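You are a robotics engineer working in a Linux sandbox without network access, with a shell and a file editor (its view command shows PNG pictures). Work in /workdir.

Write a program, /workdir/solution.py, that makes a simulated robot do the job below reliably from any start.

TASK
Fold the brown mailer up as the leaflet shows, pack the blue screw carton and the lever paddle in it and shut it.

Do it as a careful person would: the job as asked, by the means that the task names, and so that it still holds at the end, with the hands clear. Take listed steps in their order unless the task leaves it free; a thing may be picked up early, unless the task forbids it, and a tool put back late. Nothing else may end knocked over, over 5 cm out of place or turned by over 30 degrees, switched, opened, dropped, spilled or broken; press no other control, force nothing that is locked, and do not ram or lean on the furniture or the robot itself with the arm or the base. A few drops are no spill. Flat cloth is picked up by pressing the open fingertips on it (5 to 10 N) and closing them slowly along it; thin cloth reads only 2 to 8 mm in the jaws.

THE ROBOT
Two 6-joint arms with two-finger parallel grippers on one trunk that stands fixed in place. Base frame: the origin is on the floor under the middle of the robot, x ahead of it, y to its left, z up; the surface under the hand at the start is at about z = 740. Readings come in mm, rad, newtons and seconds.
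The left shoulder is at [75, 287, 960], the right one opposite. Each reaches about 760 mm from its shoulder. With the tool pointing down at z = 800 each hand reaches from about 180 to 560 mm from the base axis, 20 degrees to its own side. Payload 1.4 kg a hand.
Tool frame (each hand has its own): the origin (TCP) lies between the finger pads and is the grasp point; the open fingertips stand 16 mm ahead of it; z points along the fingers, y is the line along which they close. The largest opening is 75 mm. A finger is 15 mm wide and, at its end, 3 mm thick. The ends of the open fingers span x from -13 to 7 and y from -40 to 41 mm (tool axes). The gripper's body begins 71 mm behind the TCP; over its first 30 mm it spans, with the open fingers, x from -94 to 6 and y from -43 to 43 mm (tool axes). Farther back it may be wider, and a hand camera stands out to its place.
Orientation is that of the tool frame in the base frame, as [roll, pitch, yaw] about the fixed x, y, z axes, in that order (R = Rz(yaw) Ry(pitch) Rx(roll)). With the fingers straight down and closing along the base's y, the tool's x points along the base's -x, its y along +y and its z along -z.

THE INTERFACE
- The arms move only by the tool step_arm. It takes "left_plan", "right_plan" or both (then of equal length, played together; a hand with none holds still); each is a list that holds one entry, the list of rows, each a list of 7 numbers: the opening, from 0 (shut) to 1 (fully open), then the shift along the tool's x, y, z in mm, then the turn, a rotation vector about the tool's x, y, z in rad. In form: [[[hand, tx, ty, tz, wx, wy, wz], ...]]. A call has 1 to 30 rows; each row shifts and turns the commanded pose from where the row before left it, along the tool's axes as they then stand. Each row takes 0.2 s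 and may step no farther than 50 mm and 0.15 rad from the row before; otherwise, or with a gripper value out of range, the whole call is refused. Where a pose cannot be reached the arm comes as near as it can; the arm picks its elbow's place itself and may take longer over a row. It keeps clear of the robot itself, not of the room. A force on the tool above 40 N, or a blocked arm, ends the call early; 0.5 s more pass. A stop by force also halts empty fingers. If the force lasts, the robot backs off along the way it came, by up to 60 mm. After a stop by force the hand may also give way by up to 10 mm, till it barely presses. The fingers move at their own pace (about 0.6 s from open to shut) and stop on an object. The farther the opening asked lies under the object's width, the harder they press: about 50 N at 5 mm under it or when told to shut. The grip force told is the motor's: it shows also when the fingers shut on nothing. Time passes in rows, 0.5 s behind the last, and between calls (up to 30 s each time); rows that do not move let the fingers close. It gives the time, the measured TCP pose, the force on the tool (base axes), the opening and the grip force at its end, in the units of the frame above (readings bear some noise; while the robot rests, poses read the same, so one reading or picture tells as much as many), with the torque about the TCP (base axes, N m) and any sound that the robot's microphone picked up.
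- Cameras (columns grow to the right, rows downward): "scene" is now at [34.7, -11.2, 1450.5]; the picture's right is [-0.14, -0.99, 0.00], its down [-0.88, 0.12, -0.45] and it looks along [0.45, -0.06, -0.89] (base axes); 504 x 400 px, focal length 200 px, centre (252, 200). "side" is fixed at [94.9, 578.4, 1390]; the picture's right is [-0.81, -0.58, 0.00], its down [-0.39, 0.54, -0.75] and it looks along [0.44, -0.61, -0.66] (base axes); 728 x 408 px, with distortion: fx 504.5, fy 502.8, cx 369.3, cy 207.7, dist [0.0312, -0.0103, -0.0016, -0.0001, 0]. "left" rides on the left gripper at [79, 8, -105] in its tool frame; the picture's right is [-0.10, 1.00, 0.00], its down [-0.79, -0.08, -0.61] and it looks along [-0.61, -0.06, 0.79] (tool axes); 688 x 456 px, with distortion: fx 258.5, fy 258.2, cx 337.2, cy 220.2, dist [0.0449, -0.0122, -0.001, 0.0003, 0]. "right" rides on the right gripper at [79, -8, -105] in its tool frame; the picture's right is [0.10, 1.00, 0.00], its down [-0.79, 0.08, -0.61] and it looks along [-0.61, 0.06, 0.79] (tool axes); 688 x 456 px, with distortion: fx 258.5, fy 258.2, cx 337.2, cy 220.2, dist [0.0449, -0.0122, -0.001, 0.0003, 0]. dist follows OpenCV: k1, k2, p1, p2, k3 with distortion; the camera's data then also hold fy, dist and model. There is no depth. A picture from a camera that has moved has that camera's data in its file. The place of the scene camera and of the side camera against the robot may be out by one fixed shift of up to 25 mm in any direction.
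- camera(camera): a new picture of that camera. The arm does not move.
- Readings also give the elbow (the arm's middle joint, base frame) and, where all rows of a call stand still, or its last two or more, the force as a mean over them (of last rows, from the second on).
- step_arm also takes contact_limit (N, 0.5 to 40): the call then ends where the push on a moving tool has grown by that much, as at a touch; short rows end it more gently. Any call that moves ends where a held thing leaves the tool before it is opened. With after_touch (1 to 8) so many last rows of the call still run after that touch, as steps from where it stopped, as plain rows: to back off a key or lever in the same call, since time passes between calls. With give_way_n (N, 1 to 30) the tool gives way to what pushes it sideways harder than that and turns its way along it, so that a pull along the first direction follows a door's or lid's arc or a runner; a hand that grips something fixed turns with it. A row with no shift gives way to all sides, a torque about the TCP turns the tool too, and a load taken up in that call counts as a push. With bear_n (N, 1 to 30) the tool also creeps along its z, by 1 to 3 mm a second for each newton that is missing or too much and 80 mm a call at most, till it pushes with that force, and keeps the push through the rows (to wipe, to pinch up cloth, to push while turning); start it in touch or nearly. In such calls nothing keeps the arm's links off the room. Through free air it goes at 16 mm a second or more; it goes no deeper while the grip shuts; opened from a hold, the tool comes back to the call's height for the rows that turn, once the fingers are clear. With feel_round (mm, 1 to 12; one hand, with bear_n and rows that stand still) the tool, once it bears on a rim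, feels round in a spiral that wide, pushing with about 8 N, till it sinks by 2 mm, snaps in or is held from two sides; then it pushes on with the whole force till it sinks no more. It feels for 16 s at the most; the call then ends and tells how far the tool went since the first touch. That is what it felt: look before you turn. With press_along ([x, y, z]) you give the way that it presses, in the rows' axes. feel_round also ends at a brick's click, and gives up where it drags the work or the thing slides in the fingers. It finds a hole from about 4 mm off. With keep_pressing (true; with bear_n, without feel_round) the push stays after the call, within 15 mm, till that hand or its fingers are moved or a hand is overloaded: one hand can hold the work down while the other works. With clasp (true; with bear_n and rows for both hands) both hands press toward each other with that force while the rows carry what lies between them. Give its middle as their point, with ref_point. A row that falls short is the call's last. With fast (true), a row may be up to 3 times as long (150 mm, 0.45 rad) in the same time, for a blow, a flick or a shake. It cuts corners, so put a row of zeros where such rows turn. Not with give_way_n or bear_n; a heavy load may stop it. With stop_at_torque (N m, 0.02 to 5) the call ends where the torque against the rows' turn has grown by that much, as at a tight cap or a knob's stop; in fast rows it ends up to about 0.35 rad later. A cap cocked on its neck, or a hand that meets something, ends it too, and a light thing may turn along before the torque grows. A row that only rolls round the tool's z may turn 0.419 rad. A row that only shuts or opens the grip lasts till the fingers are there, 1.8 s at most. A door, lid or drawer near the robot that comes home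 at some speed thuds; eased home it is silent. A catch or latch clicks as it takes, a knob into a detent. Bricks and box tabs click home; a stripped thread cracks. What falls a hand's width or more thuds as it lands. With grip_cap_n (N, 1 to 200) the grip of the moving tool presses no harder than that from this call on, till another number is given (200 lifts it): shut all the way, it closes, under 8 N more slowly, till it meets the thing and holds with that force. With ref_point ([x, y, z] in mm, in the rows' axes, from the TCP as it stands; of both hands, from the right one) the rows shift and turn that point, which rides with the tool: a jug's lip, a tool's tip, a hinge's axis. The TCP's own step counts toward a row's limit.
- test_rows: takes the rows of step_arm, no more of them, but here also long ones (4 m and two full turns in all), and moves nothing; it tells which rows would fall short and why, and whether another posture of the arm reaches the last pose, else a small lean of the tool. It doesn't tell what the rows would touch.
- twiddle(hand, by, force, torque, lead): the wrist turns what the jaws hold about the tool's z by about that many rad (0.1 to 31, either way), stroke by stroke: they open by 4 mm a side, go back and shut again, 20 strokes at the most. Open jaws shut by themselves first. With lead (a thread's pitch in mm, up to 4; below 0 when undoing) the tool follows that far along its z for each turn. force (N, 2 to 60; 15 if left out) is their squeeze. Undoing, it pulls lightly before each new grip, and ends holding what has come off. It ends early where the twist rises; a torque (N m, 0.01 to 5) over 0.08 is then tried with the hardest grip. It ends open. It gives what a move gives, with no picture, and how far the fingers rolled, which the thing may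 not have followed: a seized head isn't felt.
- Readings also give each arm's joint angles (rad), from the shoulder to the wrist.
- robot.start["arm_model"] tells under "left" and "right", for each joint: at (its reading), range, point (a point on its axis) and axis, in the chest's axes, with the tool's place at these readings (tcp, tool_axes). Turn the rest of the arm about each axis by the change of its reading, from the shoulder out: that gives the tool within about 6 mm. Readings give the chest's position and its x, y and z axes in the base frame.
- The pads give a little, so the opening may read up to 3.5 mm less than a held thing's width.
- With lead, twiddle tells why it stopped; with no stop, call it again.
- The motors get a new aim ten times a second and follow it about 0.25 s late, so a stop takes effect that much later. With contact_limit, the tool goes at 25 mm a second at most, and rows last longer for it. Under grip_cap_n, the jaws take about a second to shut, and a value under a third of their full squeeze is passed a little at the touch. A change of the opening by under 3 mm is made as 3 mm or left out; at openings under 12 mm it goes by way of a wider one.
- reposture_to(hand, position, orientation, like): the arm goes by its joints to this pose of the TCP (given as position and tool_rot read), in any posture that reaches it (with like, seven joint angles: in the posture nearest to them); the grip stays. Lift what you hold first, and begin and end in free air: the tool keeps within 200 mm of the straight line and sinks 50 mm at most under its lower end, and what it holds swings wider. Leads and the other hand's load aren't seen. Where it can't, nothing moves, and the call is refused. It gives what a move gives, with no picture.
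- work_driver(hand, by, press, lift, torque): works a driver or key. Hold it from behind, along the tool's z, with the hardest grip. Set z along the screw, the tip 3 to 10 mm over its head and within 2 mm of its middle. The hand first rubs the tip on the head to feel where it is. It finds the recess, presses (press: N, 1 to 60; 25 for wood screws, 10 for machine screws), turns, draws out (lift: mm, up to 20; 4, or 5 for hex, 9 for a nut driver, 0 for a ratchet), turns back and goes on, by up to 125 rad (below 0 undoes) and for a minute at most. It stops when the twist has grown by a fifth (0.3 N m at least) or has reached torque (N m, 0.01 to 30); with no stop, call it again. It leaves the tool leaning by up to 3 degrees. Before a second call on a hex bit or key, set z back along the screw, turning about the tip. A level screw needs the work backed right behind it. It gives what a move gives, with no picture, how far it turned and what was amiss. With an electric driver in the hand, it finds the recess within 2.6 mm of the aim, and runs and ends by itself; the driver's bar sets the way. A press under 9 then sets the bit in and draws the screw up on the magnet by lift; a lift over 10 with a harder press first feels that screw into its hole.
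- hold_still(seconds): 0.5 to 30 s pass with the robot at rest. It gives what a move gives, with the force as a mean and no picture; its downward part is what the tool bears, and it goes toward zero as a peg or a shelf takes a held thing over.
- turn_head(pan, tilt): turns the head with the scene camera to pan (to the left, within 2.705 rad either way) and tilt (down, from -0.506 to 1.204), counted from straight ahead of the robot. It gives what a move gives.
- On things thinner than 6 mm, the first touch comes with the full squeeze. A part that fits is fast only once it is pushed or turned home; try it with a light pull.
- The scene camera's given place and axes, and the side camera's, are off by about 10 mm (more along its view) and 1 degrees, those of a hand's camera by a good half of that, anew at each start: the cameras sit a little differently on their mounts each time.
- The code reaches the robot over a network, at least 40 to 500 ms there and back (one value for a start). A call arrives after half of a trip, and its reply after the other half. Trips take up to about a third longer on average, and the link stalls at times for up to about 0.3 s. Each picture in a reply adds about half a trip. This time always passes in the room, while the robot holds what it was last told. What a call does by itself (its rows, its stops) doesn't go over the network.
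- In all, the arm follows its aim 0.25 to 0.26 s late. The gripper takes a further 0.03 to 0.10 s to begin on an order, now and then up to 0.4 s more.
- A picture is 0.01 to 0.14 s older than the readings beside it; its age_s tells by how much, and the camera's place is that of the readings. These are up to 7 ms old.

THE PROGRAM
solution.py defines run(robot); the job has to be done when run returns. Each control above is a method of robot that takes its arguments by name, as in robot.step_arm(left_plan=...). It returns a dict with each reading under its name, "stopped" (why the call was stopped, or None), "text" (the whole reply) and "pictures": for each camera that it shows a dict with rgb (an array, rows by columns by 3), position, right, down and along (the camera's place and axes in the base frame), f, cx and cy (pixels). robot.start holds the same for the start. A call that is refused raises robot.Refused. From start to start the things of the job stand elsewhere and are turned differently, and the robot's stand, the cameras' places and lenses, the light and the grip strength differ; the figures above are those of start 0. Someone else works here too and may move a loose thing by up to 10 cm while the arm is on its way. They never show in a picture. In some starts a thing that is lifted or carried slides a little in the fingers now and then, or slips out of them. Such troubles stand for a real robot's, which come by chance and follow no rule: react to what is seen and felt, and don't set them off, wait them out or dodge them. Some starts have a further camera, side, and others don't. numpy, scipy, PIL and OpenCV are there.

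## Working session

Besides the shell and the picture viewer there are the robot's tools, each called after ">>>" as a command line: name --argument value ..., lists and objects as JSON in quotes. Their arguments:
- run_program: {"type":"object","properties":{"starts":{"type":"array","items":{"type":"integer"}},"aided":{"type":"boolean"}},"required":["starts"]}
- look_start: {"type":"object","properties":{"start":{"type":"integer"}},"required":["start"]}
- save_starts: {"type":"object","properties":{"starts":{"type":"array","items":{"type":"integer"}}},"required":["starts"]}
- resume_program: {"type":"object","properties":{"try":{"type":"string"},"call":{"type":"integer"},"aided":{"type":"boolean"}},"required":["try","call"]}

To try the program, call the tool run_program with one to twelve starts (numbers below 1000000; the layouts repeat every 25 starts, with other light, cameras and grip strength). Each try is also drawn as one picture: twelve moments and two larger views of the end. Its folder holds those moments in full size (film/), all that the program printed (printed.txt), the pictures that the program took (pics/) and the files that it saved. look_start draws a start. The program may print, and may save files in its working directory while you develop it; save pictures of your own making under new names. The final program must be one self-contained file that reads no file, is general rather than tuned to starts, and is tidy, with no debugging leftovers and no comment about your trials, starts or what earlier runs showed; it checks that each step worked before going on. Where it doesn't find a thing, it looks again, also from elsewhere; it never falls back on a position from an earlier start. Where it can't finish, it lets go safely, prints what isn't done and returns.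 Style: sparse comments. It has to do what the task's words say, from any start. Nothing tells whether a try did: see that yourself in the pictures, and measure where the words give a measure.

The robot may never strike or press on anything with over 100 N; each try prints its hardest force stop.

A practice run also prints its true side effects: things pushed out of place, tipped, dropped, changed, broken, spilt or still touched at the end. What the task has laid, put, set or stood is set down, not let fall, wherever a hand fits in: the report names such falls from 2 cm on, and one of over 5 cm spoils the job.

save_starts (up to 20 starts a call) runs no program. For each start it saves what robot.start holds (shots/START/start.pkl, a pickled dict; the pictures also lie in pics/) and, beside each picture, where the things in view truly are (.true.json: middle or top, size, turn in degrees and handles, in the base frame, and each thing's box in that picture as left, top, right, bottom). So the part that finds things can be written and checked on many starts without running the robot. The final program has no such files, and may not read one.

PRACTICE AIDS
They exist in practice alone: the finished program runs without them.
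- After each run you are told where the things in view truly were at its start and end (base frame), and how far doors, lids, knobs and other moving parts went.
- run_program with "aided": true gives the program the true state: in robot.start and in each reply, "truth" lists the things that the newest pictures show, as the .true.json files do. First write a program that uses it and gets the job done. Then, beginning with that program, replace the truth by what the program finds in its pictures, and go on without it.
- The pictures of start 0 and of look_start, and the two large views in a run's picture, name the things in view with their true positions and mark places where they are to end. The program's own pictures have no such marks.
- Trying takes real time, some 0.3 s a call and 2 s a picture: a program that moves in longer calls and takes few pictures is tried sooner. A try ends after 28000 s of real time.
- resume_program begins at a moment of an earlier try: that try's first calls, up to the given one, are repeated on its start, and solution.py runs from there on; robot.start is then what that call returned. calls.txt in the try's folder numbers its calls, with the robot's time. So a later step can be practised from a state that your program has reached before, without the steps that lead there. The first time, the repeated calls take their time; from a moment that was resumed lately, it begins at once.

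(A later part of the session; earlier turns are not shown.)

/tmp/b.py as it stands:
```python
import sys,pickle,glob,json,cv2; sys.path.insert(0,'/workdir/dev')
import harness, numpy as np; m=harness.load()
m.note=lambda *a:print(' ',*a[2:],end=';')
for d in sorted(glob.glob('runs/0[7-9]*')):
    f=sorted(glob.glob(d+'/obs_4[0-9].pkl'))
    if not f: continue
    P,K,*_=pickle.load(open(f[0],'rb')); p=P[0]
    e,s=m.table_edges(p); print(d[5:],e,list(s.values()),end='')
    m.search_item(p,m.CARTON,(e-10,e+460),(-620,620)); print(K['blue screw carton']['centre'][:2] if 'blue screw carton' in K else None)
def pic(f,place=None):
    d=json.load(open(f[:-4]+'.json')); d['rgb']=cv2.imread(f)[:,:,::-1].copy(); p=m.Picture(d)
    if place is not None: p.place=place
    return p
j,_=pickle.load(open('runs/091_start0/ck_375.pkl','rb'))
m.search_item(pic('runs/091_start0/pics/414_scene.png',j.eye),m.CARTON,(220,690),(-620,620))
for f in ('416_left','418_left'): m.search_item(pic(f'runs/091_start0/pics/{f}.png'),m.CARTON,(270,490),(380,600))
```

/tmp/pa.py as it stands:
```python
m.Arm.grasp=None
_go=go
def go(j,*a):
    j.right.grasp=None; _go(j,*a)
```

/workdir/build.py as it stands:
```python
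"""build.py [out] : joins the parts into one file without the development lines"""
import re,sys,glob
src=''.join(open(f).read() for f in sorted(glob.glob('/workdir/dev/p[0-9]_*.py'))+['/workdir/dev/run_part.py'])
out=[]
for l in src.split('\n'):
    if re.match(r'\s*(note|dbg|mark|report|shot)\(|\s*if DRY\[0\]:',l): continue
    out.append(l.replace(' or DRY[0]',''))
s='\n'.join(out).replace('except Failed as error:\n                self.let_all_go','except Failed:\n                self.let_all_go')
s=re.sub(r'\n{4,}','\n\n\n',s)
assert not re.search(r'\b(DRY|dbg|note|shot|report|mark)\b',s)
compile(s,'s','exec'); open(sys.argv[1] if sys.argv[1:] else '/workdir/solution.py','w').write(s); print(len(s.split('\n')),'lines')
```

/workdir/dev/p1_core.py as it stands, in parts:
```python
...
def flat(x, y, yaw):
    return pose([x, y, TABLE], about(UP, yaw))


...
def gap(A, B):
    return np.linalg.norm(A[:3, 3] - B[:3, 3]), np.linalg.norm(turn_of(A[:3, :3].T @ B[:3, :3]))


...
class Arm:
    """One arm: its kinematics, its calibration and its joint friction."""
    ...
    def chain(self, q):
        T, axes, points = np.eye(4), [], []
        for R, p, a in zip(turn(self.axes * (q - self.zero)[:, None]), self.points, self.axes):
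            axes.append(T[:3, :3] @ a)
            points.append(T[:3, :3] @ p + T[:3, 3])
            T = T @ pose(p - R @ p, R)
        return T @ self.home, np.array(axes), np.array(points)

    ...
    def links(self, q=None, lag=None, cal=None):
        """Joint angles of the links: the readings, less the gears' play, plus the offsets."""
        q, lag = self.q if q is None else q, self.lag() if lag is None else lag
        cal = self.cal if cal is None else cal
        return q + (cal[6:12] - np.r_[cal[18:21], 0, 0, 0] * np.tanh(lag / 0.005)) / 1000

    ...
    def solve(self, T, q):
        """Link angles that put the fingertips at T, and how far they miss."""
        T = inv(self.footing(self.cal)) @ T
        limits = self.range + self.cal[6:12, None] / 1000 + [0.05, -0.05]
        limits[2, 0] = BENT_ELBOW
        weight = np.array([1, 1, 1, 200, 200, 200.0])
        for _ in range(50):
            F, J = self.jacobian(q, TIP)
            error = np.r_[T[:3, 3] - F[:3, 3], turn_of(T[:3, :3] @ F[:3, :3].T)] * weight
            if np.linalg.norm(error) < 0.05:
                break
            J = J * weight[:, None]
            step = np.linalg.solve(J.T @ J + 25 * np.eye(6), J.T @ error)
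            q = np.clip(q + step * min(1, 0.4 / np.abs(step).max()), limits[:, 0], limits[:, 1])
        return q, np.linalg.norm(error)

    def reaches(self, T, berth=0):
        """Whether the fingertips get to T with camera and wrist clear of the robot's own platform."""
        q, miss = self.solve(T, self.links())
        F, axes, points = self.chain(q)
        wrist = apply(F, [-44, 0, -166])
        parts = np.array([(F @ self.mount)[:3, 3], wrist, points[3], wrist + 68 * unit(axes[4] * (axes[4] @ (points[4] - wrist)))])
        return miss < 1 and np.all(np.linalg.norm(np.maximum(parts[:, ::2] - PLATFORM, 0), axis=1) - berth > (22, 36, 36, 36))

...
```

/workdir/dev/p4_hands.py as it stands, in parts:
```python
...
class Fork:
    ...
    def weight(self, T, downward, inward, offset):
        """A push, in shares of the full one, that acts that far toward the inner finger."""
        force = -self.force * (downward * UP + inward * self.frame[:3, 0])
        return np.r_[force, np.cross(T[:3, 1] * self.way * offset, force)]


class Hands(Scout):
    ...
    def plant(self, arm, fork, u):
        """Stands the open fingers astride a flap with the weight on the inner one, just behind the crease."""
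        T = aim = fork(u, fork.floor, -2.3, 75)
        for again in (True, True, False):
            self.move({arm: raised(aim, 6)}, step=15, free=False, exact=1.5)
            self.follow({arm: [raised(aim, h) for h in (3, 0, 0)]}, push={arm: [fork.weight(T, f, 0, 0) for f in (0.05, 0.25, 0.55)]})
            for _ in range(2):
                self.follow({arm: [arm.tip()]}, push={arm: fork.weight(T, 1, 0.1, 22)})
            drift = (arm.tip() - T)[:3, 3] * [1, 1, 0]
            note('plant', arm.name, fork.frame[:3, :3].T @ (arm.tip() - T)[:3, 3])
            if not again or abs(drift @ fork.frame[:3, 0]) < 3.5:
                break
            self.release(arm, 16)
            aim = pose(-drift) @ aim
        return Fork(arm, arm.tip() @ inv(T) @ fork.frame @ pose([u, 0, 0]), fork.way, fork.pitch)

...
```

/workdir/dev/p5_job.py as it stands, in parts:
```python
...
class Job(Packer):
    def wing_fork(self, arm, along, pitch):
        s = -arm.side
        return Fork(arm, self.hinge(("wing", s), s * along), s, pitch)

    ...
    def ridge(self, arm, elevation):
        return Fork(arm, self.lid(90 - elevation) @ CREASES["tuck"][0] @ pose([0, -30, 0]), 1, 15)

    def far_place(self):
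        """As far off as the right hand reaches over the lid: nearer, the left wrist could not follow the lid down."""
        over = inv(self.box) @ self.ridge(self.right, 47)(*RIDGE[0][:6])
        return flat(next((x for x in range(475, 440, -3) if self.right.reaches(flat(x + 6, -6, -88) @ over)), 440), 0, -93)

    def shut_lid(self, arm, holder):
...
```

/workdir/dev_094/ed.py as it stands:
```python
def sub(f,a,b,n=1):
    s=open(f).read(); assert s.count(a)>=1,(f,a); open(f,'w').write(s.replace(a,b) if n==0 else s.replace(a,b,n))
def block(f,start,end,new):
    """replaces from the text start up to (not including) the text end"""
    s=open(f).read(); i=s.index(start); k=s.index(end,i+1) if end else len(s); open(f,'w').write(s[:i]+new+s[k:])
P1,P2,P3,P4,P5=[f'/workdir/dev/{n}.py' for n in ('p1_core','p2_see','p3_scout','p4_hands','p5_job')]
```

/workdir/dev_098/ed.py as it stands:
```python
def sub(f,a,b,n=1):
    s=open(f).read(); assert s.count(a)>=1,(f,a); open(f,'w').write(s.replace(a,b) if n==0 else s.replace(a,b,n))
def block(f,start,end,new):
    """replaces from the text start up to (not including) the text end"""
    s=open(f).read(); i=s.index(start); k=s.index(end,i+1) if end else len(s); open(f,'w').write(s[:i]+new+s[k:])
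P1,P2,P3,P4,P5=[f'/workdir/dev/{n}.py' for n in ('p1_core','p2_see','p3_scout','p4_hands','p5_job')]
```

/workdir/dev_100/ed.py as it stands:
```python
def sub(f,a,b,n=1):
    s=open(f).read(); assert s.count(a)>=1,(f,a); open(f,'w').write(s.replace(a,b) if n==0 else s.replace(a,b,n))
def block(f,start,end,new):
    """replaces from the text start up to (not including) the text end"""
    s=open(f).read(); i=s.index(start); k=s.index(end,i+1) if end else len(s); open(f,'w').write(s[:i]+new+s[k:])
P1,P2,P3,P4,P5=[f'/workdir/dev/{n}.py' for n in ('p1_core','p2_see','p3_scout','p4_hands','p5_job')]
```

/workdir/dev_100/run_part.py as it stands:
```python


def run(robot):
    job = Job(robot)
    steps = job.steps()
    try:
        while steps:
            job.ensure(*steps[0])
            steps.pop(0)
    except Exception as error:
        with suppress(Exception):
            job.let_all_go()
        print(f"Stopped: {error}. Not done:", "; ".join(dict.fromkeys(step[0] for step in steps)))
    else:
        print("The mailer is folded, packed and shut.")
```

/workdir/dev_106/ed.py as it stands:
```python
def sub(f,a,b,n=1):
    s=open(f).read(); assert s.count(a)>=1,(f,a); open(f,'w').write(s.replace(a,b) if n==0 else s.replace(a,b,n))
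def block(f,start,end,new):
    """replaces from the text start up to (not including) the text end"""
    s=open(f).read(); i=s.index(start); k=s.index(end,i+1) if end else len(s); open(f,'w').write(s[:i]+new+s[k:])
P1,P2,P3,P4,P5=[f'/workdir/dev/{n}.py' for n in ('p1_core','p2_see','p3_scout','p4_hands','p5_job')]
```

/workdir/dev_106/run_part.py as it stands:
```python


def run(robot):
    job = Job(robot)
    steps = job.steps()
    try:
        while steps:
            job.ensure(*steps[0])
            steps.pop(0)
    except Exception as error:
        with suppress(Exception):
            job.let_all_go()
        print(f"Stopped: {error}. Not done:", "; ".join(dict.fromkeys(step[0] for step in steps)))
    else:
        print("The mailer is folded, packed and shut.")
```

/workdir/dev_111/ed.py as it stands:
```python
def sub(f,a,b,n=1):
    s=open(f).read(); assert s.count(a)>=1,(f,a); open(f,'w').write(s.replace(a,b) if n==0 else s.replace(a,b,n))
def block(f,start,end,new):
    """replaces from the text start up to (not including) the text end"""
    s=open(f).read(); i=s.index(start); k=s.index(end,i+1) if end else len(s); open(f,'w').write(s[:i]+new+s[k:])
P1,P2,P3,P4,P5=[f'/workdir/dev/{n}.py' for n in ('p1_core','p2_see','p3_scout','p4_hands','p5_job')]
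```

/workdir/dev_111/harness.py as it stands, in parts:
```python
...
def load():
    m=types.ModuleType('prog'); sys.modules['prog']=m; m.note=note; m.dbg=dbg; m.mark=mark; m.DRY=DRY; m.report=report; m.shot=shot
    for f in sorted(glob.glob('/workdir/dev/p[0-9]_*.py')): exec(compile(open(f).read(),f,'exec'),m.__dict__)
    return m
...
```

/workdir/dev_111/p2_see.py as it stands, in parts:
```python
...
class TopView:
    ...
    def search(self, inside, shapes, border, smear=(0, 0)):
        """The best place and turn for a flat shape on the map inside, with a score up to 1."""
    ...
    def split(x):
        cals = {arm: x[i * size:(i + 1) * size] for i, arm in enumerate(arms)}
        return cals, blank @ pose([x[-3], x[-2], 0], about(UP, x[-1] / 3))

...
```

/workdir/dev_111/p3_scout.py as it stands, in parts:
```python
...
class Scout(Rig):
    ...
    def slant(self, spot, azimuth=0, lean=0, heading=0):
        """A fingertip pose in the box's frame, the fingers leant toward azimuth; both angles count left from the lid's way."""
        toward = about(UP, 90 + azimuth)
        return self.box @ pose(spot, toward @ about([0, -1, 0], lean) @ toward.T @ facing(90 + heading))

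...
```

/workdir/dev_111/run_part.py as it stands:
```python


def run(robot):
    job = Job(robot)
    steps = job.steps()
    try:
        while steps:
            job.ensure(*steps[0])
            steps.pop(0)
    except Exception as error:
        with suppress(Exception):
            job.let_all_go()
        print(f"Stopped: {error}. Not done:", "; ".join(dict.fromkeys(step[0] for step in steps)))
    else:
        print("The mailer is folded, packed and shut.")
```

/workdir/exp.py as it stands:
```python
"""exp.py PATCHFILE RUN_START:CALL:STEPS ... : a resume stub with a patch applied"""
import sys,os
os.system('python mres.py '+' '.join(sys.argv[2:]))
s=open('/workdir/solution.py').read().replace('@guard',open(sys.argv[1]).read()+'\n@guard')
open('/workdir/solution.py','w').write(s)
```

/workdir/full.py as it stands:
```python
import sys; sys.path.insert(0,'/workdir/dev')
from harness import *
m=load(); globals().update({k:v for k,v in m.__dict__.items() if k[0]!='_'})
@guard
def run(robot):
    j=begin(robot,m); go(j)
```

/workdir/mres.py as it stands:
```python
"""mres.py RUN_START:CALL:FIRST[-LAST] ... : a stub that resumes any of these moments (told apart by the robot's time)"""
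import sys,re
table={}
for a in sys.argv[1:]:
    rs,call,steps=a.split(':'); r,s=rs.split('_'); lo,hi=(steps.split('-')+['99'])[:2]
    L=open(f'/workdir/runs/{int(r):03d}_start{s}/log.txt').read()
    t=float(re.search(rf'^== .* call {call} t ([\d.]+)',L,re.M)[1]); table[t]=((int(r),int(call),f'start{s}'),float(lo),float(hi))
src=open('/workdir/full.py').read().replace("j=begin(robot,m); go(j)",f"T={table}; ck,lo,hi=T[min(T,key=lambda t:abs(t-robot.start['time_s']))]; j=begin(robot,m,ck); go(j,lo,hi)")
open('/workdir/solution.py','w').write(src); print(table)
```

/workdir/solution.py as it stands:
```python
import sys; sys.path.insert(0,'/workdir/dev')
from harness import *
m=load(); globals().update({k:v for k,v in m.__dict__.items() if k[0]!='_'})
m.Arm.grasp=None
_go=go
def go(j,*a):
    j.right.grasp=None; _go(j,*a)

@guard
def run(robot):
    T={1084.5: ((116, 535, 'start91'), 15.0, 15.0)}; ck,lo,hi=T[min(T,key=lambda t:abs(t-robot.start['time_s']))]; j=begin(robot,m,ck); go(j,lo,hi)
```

View /workdir/v/a.jpg

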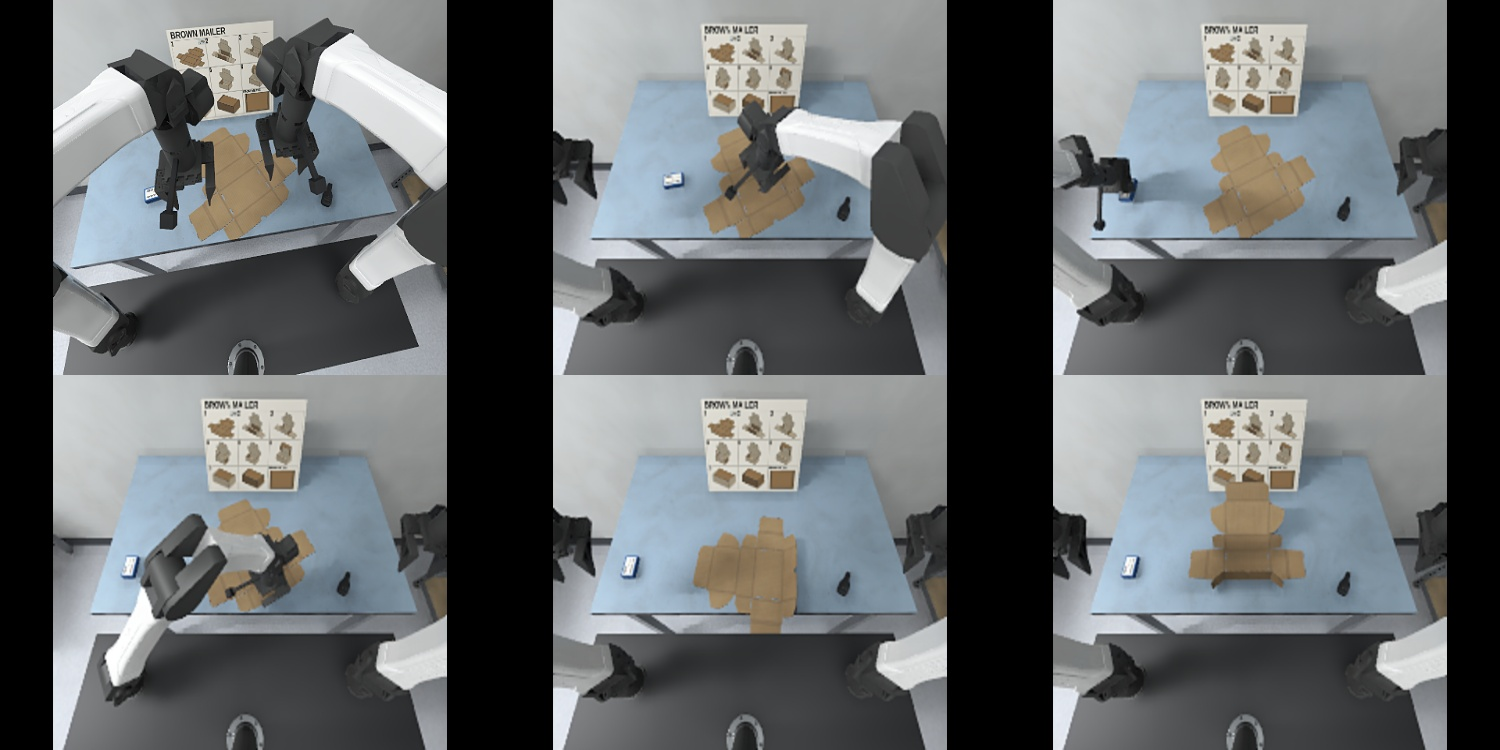

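```bash
cd /workdir/dev && python - <<'E'
from ed import *
sub(P1,'''            J = J * weight[:, None]
''','''            J = J * weight[:, None]
            pull = J.T @ error
            J[:, (q <= limits[:, 0]) & (pull < 0) | (q >= limits[:, 1]) & (pull > 0)] = 0
''')
sub(P1,'''            q = np.clip(q + step * min(1, 0.4 / np.abs(step).max()), limits[:, 0], limits[:, 1])
''','''            q = np.clip(q + step * 0.4 / max(0.4, np.abs(step).max()), limits[:, 0], limits[:, 1])
''')
E
cd .. && cat > /tmp/t1.py <<'E'
import sys,re; sys.path.insert(0,'/workdir/dev')
from harness import *
m=load()
for d in sorted(glob.glob('/workdir/runs/11[16]*')):
    L=open(d+'/log.txt').read()
    r=re.search(r'== shut the lid call (\d+)',L)
    if not r: continue
    j,n=pickle.load(open(f'{d}/ck_{r[1]}.pkl','rb'))
    arm=j.right; q=arm.links()
    for P in [j.slant([150,0,200],70,45,90),j.ridge(arm,47)(*m.RIDGE[0][:6])]: q,miss=arm.solve(P,q)
    out=[]; fp=j.far_place()[0,3]
    for lid in (20,30,45):
        j.angles['lid']=lid
        for a in j.arms:
            f=j.wing_fork(a,4,-17); q=a.links(); worst=0
            for st in [(50,27,-90,50,-17,0),(0,27,-90,50,-17,0),(-24,7,-90,9,-17,0)]:
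                q,mi=a.solve(f(*st),q); worst=max(worst,mi)
            out.append(round(worst))
    print(d[-11:],'ridge miss',round(miss),'far',fp,'wings',out)
E
python /tmp/t1.py
```

```text
111_start59 ridge miss 0 far 475.0 wings [0, 0, 0, 0, 0, 0]
111_start61 ridge miss 0 far 475.0 wings [0, 0, 0, 0, 0, 0]
111_start69 ridge miss 0 far 475.0 wings [0, 0, 0, 0, 0, 0]
111_start70 ridge miss 0 far 475.0 wings [0, 0, 0, 0, 0, 0]
111_start71 ridge miss 0 far 475.0 wings [0, 0, 0, 0, 0, 0]
111_start73 ridge miss 0 far 475.0 wings [0, 0, 0, 0, 0, 0]
111_start74 ridge miss 0 far 475.0 wings [0, 0, 0, 0, 0, 0]
111_start75 ridge miss 0 far 475.0 wings [0, 0, 0, 0, 0, 0]
111_start77 ridge miss 0 far 475.0 wings [0, 0, 0, 0, 0, 0]
111_start78 ridge miss 0 far 475.0 wings [0, 0, 0, 0, 0, 0]
111_start79 ridge miss 0 far 475.0 wings [0, 0, 0, 0, 0, 0]
116_start80 ridge miss 0 far 475.0 wings [0, 0, 0, 0, 0, 0]
116_start81 ridge miss 0 far 475.0 wings [0, 0, 0, 0, 0, 0]
116_start82 ridge miss 0 far 475.0 wings [0, 0, 0, 0, 0, 0]
116_start83 ridge miss 0 far 475.0 wings [0, 0, 0, 0, 0, 0]
116_start84 ridge miss 0 far 475.0 wings [0, 0, 0, 0, 0, 0]
116_start85 ridge miss 0 far 475.0 wings [0, 0, 0, 0, 0, 0]
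116_start86 ridge miss 0 far 475.0 wings [0, 0, 0, 0, 0, 0]
116_start87 ridge miss 0 far 463.0 wings [0, 0, 0, 0, 0, 0]
116_start88 ridge miss 0 far 475.0 wings [0, 0, 0, 0, 0, 0]
116_start89 ridge miss 0 far 475.0 wings [0, 0, 0, 0, 0, 0]
116_start90 ridge miss 0 far 475.0 wings [0, 0, 0, 0, 0, 0]
116_start91 ridge miss 60 far 454.0 wings [0, 0, 0, 0, 0, 0]
```

```bash
cd /workdir/dev && python - <<'E'
from ed import *
sub(P1,'''            pull = J.T @ error
            J[:, (q <= limits[:, 0]) & (pull < 0) | (q >= limits[:, 1]) & (pull > 0)] = 0
            step = np.linalg.solve(J.T @ J + 25 * np.eye(6), J.T @ error)
''','''            for _ in range(2):
                step = np.linalg.solve(J.T @ J + 25 * np.eye(6), J.T @ error)
                blocked = (q <= limits[:, 0]) & (step < 0) | (q >= limits[:, 1]) & (step > 0)
                if not blocked.any():
                    break
                J[:, blocked] = 0
            if np.abs(step).max() < 1e-5:
                break
''')
sub(P1,"step * 0.4 / max(0.4, np.abs(step).max())","step * min(1, 0.4 / np.abs(step).max())")
sub(P5,'''        return flat(next((x for x in range(475, 440, -3) if self.right.reaches(flat(x + 6, -6, -88) @ over)), 440), 0, -93)
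''','''        near_enough = (x for x in range(475, 440, -3) if self.right.solve(flat(x + 3, -6, -88) @ over, self.right.links())[1] < 5)
        return flat(next(near_enough, 440), 0, -93)
''')
E
cd .. && python /tmp/t1.py | tail -6; cat dry.py | head -60
```

```text
116_start86 ridge miss 0 far 475.0 wings [0, 0, 0, 0, 0, 0]
116_start87 ridge miss 0 far 475.0 wings [0, 0, 0, 0, 0, 0]
116_start88 ridge miss 0 far 475.0 wings [0, 0, 0, 0, 0, 0]
116_start89 ridge miss 0 far 475.0 wings [0, 0, 0, 0, 0, 0]
116_start90 ridge miss 0 far 475.0 wings [0, 0, 0, 0, 0, 0]
116_start91 ridge miss 8 far 466.0 wings [0, 0, 0, 0, 0, 0]
"""offline reach / clearance check of the whole job on the saved layouts"""
import sys,pickle,traceback; sys.path.insert(0,'/workdir/dev')
import numpy as np, harness, coll, glob, json
m=harness.load(); harness.DRY[0]=True
def truth(k):
    T={}
    for f in glob.glob(f'/workdir/shots/{k}/pics/*.true.json'):
        d=json.load(open(f)); d=d if isinstance(d,list) else d.get('things',d)
        for t in d: T[t['name']]=t
    return T
EDGES={}
class Dry:
    Refused=Exception
    def __getattr__(s,k): return lambda **kw:{}
GOAL={}; ROWS=[0]; SEEN=set()
def send(self,aims,grips=None,**o):
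    worst=[]; hits=[(99,)]
    for i in range(max(map(len,aims.values()))):
        for arm,q in aims.items():
            arm.aim=q[min(i,len(q)-1)]
            if grips and arm in grips: arm.grip=grips[arm][min(i,len(grips[arm])-1)]; arm.opening=75*arm.grip
        L,R=self.arms; worst.append(coll.clear(L,L.aim,L.grip,R,R.aim,R.grip))
        if FREE[0] and self.box is not None and self.slack:
            for arm in aims: hits.append(coll.to_box(m,arm,arm.aim,arm.grip,self.box,self.angles,rmin=0))
    w=np.min(worst,0); ROWS[0]+=len(worst)+4
    where=' '.join(f'{f.name}:{f.lineno}' for f in traceback.extract_stack() if ('p3' in f.filename or 'p4' in f.filename or 'p5' in f.filename) and f.name!='ensure')
    if w.min()<LIMIT and where not in SEEN: SEEN.add(where); print('  !! clearance arms/platform',w,where)
    h=min(hits,key=lambda h:h[0])
    if h[0]<BOXLIM and where+'b' not in SEEN: SEEN.add(where+'b'); print('  !! mailer',h,where)
    for arm,q in aims.items(): arm.q=arm.solve(GOAL.get(arm,arm.goal),q[-1])[0]-arm.cal[6:12]/1000
LIMIT=0; FREE=[False]; BOXLIM=6
f0=m.Rig.follow
def follow(self,paths,*a,**k): GOAL.update({x:p[-1] for x,p in paths.items()}); FREE[0]=k.get('free') and '-b' in sys.argv; f0(self,paths,*a,**k); FREE[0]=False
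m.Rig.follow=follow; m.Rig.send=send; m.Rig.take=lambda s,r:r; m.Rig.look=lambda s,a=None:None
def observe(self,loose=None,hands=()):
    for k in loose or ():
        if k[0]=='inner': self.angles[k]=16
        if k=='lid' and self.angles[k]==88: self.angles[k]=91
    if self.angles.get('front')==38: self.angles['front']=LIFTED[0]
    return 0
m.Scout.observe=observe; m.Scout.scene=lambda s:None
PLACE={}
m.Scout.find_item=lambda s,item:(s.park(),s.places.update(PLACE),PLACE[item.name])[2]
m.search_item=lambda p,item,x,y:PLACE[item.name]
pick0,put0=m.Packer.pick,m.Packer.put
def pick(s,item,*a):
    s.item=item; r=pick0(s,item,*a); s.g=r[1]; return r
def put(s,arm,T,over):
    item=s.item; put0(s,arm,T,over); P=T@m.inv(s.g); print('   put',item.name,PLACE[item.name][:2,3],'->',P[:2,3]) if VERB else 0; PLACE[item.name]=m.flat(*P[:2,3],m.yaw_of(P))
m.Packer.pick,m.Packer.put=pick,put
LIFTED=[60]; lift0=m.Hands.lift
def lift(s,arm,fork,length,tops):
    if length==64.9: LIFTED[0]=32; print('   front lift',arm.name,fork.way,fork.pitch,round(fork.force),tops)
    return lift0(s,arm,fork,length,tops)
m.Hands.lift=lift
FILL=[0]
def filled(s): return 1000*sum(m.gap(P,s.box)[0]<70 for P in PLACE.values())
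m.Packer.filled=filled
l0=m.Sides.press_rim
def press_rim(s,arm,fork,*a,**k):
```

```bash
cd /workdir && sed -n 60,100p dry.py; cat > /tmp/cmp.py <<'E'
import sys,re,traceback,collections
sys.argv=['dry.py','-q']+sys.argv[1:]
src=open('/workdir/dry.py').read()
head,tail=src.split("LIFTED=[60]")
exec(head)
old=open('/workdir/dev_111/p1_core.py').read()
body=re.search(r'    def solve\(self, T, q\):.*?return q, np.linalg.norm\(error\)\n',old,re.S)[0]
ns=dict(m.__dict__); exec('class A:\n'+body,ns); old_solve=ns['A'].solve; new_solve=m.Arm.solve
DIFF=collections.defaultdict(list)
def solve(self,T,q):
    a=new_solve(self,T,q)
    if a[1]>0.06:
        b=old_solve(self,T,q)
    else: b=old_solve(self,T,q) if np.random.rand()<0.3 else a
    d=m.gap(self.chain(a[0])[0],self.chain(b[0])[0])
    st=[f for f in traceback.extract_stack() if '/dev/p' in f.filename]
    if (st[-1].name=='reaches' and (a[1]<1)!=(b[1]<1)) or (st[-1].name!='reaches' and d[0]>3):
        DIFF[' '.join(f'{f.name}' for f in st if f.name!='ensure')].append((round(d[0]),round(b[1]),round(a[1])))
    return a
m.Arm.solve=solve
exec("LIFTED=[60]"+tail)
for k,v in DIFF.items(): print(k,len(v),sorted(v)[-3:])
E
timeout 550 python /tmp/cmp.py 0 5 9 13 2>&1 | tail -40
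```

```text
def press_rim(s,arm,fork,*a,**k):
    s.clicks+=len(k)
m.Sides.press_rim=press_rim
def recover(s): raise SystemError
m.Job.recover=recover
VERB=True
if not VERB or '-q' in sys.argv: m.note=lambda *a:a[0]=='shove' and harness.note('  ',*a); VERB=False
for k in [int(a) for a in sys.argv[1:] if a.isdigit()] or range(25):
    S=pickle.load(open(f'/workdir/shots/{k}/start.pkl','rb')); T=truth(k); r=Dry(); r.start=S; j=m.Job(r); ROWS[0]=0; SEEN.clear(); GOAL.clear()
    for arm in j.arms: arm.q=np.array(S[arm.name+'_joint angles'])[m.JOINTS]; arm.aim=arm.q.copy(); arm.goal=arm.tip()
    b=T['brown mailer']; j.box=m.flat(*b['centre'][:2],b['yaw'])
    p=m.Picture(S['pictures']['scene']); p.place=m.flat(*b['centre'][:2],b['yaw'])@m.inv(m.fit_mailer([p],j.box,{}, {},20,[0],(40,25,15,8,4)).box)@p.place; j.edge,j.sides=m.table_edges(p)
    for item,n in ((m.CARTON,'blue screw carton'),(m.PADDLE,'lever paddle')): PLACE[item.name]=m.flat(*T[n]['centre'][:2],T[n]['yaw'])
    print('layout',k,'edge',j.edge,b['centre'][:2],m.wrap(b['yaw']+90))
    what='survey'; m.STATIONS=[] if '-s' in sys.argv else m.STATIONS
    try:
        j.park()
        for arm in j.arms:
            for dx,dy,*st in m.STATIONS: j.travel({arm:j.viewpoint(arm,m.apply(j.box,[0,50,0])+[dx,arm.side*dy,0],*st)})
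            j.park(arm)
        for what,step,*a in j.steps()[2:10 if '-s' in sys.argv else 99]:
            for n in range(4):
                if step(*a): break
            else: print('  !! never done',what)
    except Exception as e:
        print('  !! Failed',what,repr(e),' '.join(f'{f.name}:{f.lineno}' for f in traceback.extract_tb(e.__traceback__)[1:]))
    if VERB: print('  robot s',ROWS[0]*.2)
layout 0 edge 242.0 [409.0, -14.0] 30.0
   front lift left 1 8 25 (32, 42, 40, 38)
layout 5 edge 194.0 [333.0, 52.0] 26.0
   front lift left 1 0 25 (32, 42, 40, 38)
layout 9 edge 188.0 [405.0, -69.0] -92.0
   front lift right -1 0 25 (32, 42, 40, 38)
layout 13 edge 197.0 [447.0, -45.0] -55.0
   front lift right -1 0 25 (32, 42, 40, 38)
viewpoint leaning reaches 10 [(4, 5, 1), (5, 6, 1), (5, 6, 1)]
travel 2 [(4, 5, 1), (4, 5, 1)]
travel follow aims 1 [(4, 5, 1)]
travel follow 1 [(4, 5, 1)]
draw_near lifters front_forks __init__ strength 308 [(199, 273, 41), (199, 273, 41), (199, 273, 41)]
stand_front draw_near lifters front_forks __init__ strength 154 [(189, 357, 342), (199, 273, 41), (199, 273, 41)]
stand_front lifters front_forks __init__ strength 77 [(171, 236, 29), (189, 357, 342), (199, 273, 41)]
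turn_sideways bring front_forks __init__ strength 77 [(193, 358, 318), (209, 352, 351), (210, 344, 350)]
turn_square bring front_forks __init__ strength 132 [(262, 355, 60), (262, 355, 60), (263, 355, 60)]
fold_ears fold_ear eased reaches 7 [(6, 8, 1), (6, 8, 1), (6, 8, 1)]
fold_ears fold_ear above eased reaches 7 [(5, 7, 1), (5, 7, 1), (5, 7, 1)]
fold_ears fold_ear move follow aims 7 [(7, 9, 1), (7, 9, 1), (8, 10, 1)]
fold_ears fold_ear move follow 7 [(7, 9, 1), (7, 9, 1), (8, 10, 1)]
fold_lid_flaps fold_tuck __init__ strength 4 [(351, 472, 84), (351, 472, 84), (351, 472, 84)]
fold_lid_flaps far_place ridge __init__ strength 4 [(282, 359, 152), (283, 358, 152), (284, 355, 152)]
close shut_lid ridge __init__ strength 44 [(626, 764, 178), (626, 780, 189), (635, 780, 178)]
close shut_lid near 4 [(12, 16, 2), (12, 16, 2), (12, 17, 2)]
close shut_lid leave_wing wing_fork __init__ strength 4 [(605, 731, 175), (606, 733, 175), (611, 745, 175)]
stand_front lifters <genexpr> reaches 1 [(4, 6, 1)]
park above eased reaches 1 [(4, 5, 1)]
stand_front lift rise near 1 [(13, 18, 2)]
```

```bash
cd /workdir && echo "m.Arm.grasp=None" > /tmp/pa.py && python exp.py /tmp/pa.py 116_91:463:14-15
```

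```text
{957.7: ((116, 463, 'start91'), 14.0, 15.0)}
```

>>> resume_program --try "116_start91" --call 463 --aided true

```text
start 91: the program ran to its end; ended at 1125 s after 89 calls; force stops 4, the hardest at 40 N; side effects: none; picture: runs/118_start91/film.png
truly, at the start (base frame, mm): brown mailer middle [402.0, -59.0, 741.0], turned -64.0 degrees; blue screw carton middle [438.0, 294.0, 750.0], turned 100.0 degrees; brown mailer inside top [406.0, -57.0, 743.0], turned -64.0 degrees; lever paddle middle [338.0, -377.0, 748.0], turned 148.0 degrees; brown mailer left inner wall middle [314.0, 118.0, 741.0], turned to 0.0 degrees (shut 90.0, open 0.0); brown mailer left wall top middle [330.0, 86.0, 741.0], turned to 0.0 degrees (shut 90.0, open 0.0); brown mailer left front ear middle [273.0, 5.0, 741.0], turned to -0.0 degrees (shut 90.0, open 0.0); brown mailer left outer wall middle [346.0, 54.0, 741.0], turned to -0.0 degrees (shut 90.0, open 0.0); brown mailer front wall middle [323.0, -98.0, 741.0], turned to 0.0 degrees (shut 90.0, open 0.0); brown mailer right front ear middle [375.0, -201.0, 741.0], turned to -0.0 degrees (shut 90.0, open 0.0); brown mailer left back ear middle [430.0, 83.0, 741.0], turned to 0.0 degrees (shut 90.0, open 0.0); brown mailer right outer wall middle [458.0, -172.0, 741.0], turned to -0.0 degrees (shut 90.0, open 0.0); brown mailer right wall top middle [474.0, -204.0, 741.0], turned to 0.0 degrees (shut 90.0, open 0.0); brown mailer right inner wall middle [490.0, -235.0, 741.0], turned to 0.0 degrees (shut 90.0, open 0.0); brown mailer back wall middle [482.0, -19.0, 741.0], turned to -0.0 degrees (shut 90.0, open 0.0); brown mailer right back ear middle [532.0, -123.0, 741.0], turned to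 0.0 degrees (shut 90.0, open 0.0)
truly, at the end (base frame, mm): brown mailer middle [476.0, -8.0, 741.0], turned -84.0 degrees; blue screw carton middle [476.0, 25.0, 753.0], turned -173.0 degrees; brown mailer inside top [480.0, -8.0, 743.0], turned -84.0 degrees; lever paddle middle [487.0, -50.0, 751.0], turned -174.0 degrees; brown mailer left wall top middle [466.0, 81.0, 807.0], turned to 82.4 degrees (shut 90.0, open 0.0); brown mailer left front ear middle [435.0, 78.0, 773.0], turned to 89.5 degrees (shut 90.0, open 0.0); brown mailer right front ear middle [454.0, -101.0, 773.0], turned to 89.5 degrees (shut 90.0, open 0.0)
truly, parts that move: brown mailer left inner wall turns from 90 (shut) to 0 (open) degrees: 0 at the start, 0 to 109.6 on the way, 96.9 at the end; brown mailer left wall top turns from 90 (shut) to 0 (open) degrees: 0 at the start, -2.4 to 82.5 on the way, 82.4 at the end; brown mailer left front ear turns from 90 (shut) to 0 (open) degrees: -0 at the start, -72.3 to 152.8 on the way, 89.5 at the end; brown mailer left outer wall turns from 90 (shut) to 0 (open) degrees: -0 at the start, -0 to 90.7 on the way, 89.6 at the end; brown mailer front wall turns from 90 (shut) to 0 (open) degrees: 0 at the start, -0.2 to 159.3 on the way, 89.3 at the end; brown mailer right front ear turns from 90 (shut) to 0 (open) degrees: -0 at the start, -66.3 to 157.3 on the way, 89.5 at the end; brown mailer left back ear turns from 90 (shut) to 0 (open) degrees: 0 at the start, -26.8 to 172 on the way, 89.5 at the end; brown mailer right outer wall turns from 90 (shut) to 0 (open) degrees: -0 at the start, -0.1 to 90.4 on the way, 89.6 at the end
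```

```bash
cd /workdir && python b.py 1; python b.py 118_91 15 150 | grep -E "lowered|entered|obs|END"; grep -hE "lowered" runs/116_*/log.txt | cut -c1-60; python b.py 116_91 2 170 | head -24
```

```text
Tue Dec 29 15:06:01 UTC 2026
118_start91 [14@1077 172 103 72 43] [15@1125 92 88 103 103]
#538 lowered 29 | box -3 18 8 | lid=63 tuck flap=105 | tip -63 -4 97 off -5 2 -1 F 1 -4 -7 o5 g21
#542 entered | box -4 12 8 | front=91 lid=73 tuck flap=103 | tip 31 -21 77 off 1 1 1 F 3 -4 -9 o38 g0
#551 obs err [ 1.2 -0.5] -0.4 moved [1.9 3.6] 4.3 share 88 lid:104/92 tuck flap:88/88 | 
END 15@1125 92 88 103 103
#460 lowered 29 | box 2 12 5 | lid=62 | tip -61 -5 98 off -3
#470 lowered 26 | box -0 12 6 | lid=65 | tip -61 -5 93 off -
#477 lowered 26 | box -2 12 7 | lid=66 tuck flap=115 | tip -
#494 lowered 26 | box -0 6 5 | lid=65 | tip -61 -7 91 off -3
#462 lowered 26 | box 2 9 4 | lid=66 | tip -59 -7 92 off -0 
#467 lowered 26 | box -1 7 4 | lid=66 | tip -62 -8 92 off -4
#498 lowered 26 | box -1 10 6 | lid=65 | tip -61 -4 91 off -
#478 lowered 29 | box 0 14 4 | lid=62 | tip -61 -2 97 off -3
#562 lowered 26 | box 2 9 5 | lid=65 | tip -63 -7 93 off -5 
#499 lowered 26 | box -0 8 5 | lid=66 | tip -63 -8 92 off -5
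#473 lowered 26 | box -2 13 6 | lid=65 tuck flap=115 | tip -
== lift the front wall call 64 t 124.4
#66 obs err [0.1 0.1] 0.1 moved [0.1 0.1] 0.1 share 58  | 
plant left [ 3.6 -4.7 -3.6]
plant left [-0.4 -1.  -3.3]
squeeze -2.5 61.8
#79 stroke | box -0 -0 -0 |  | tip 21 2 14 off -6 2 -5 F -15 17 -25 o48 g0
squeeze -2.5 70.7
#82 stroke | box -0 -0 -0 |  | tip 21 2 19 off -5 2 -7 F -23 25 -26 o56 g0
  [ 83 STOP row 2 (left hand): the force on the tool passed its limit a forces before [-10.2, 1.8, 26.0] [3.1, -1.9, 0.4] after [1.8, 0.5, 3.0] [0.4, -0.2, 1.5] ]
squeeze -4.2 71.8
#86 stroke | box 1 5 -0 | front=44 | tip 26 2 20 off -2 2 -5 F -6 -1 -25 o61 g17
squeeze -2.5 60.8
#89 stroke | box 0 7 1 | front=55 | tip 24 -5 19 off 0 -5 -2 F -16 14 -27 o60 g11
#93 obs err [-0.2 -0.6] -0.5 moved [0.2 6.9] 0.4 share 94 front:18/18 | front=18
== lift the front wall call 93 t 189.5
#95 obs err [-0.2 -0.5] -0.5 moved [-0.  0.] 0.0 share 70  | 
plant left [  5.6 -11.   -8. ]
plant left [-0.7  2.3 -8.2]
squeeze -2.5 73.7
#112 stroke | box -1 0 1 | front=72 | tip 19 4 26 off -8 4 -1 F -12 10 -26 o62 g7
squeeze -4.2 68.6
#115 stroke | box -1 3 1 | front=75 | tip 23 4 22 off -4 4 -2 F -5 -1 -25 o53 g0
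#119 obs err [-0.4 -0.5] -0.8 moved [-1.1  2.7] -0.3 share 92 front:39/38 | front=38
END 2@244 38
```

```bash
cd /workdir && rm -rf dev_118 && cp -r dev dev_118 && python build.py solution_118.py && cp full.py solution.py
```

```text
1939 lines
```

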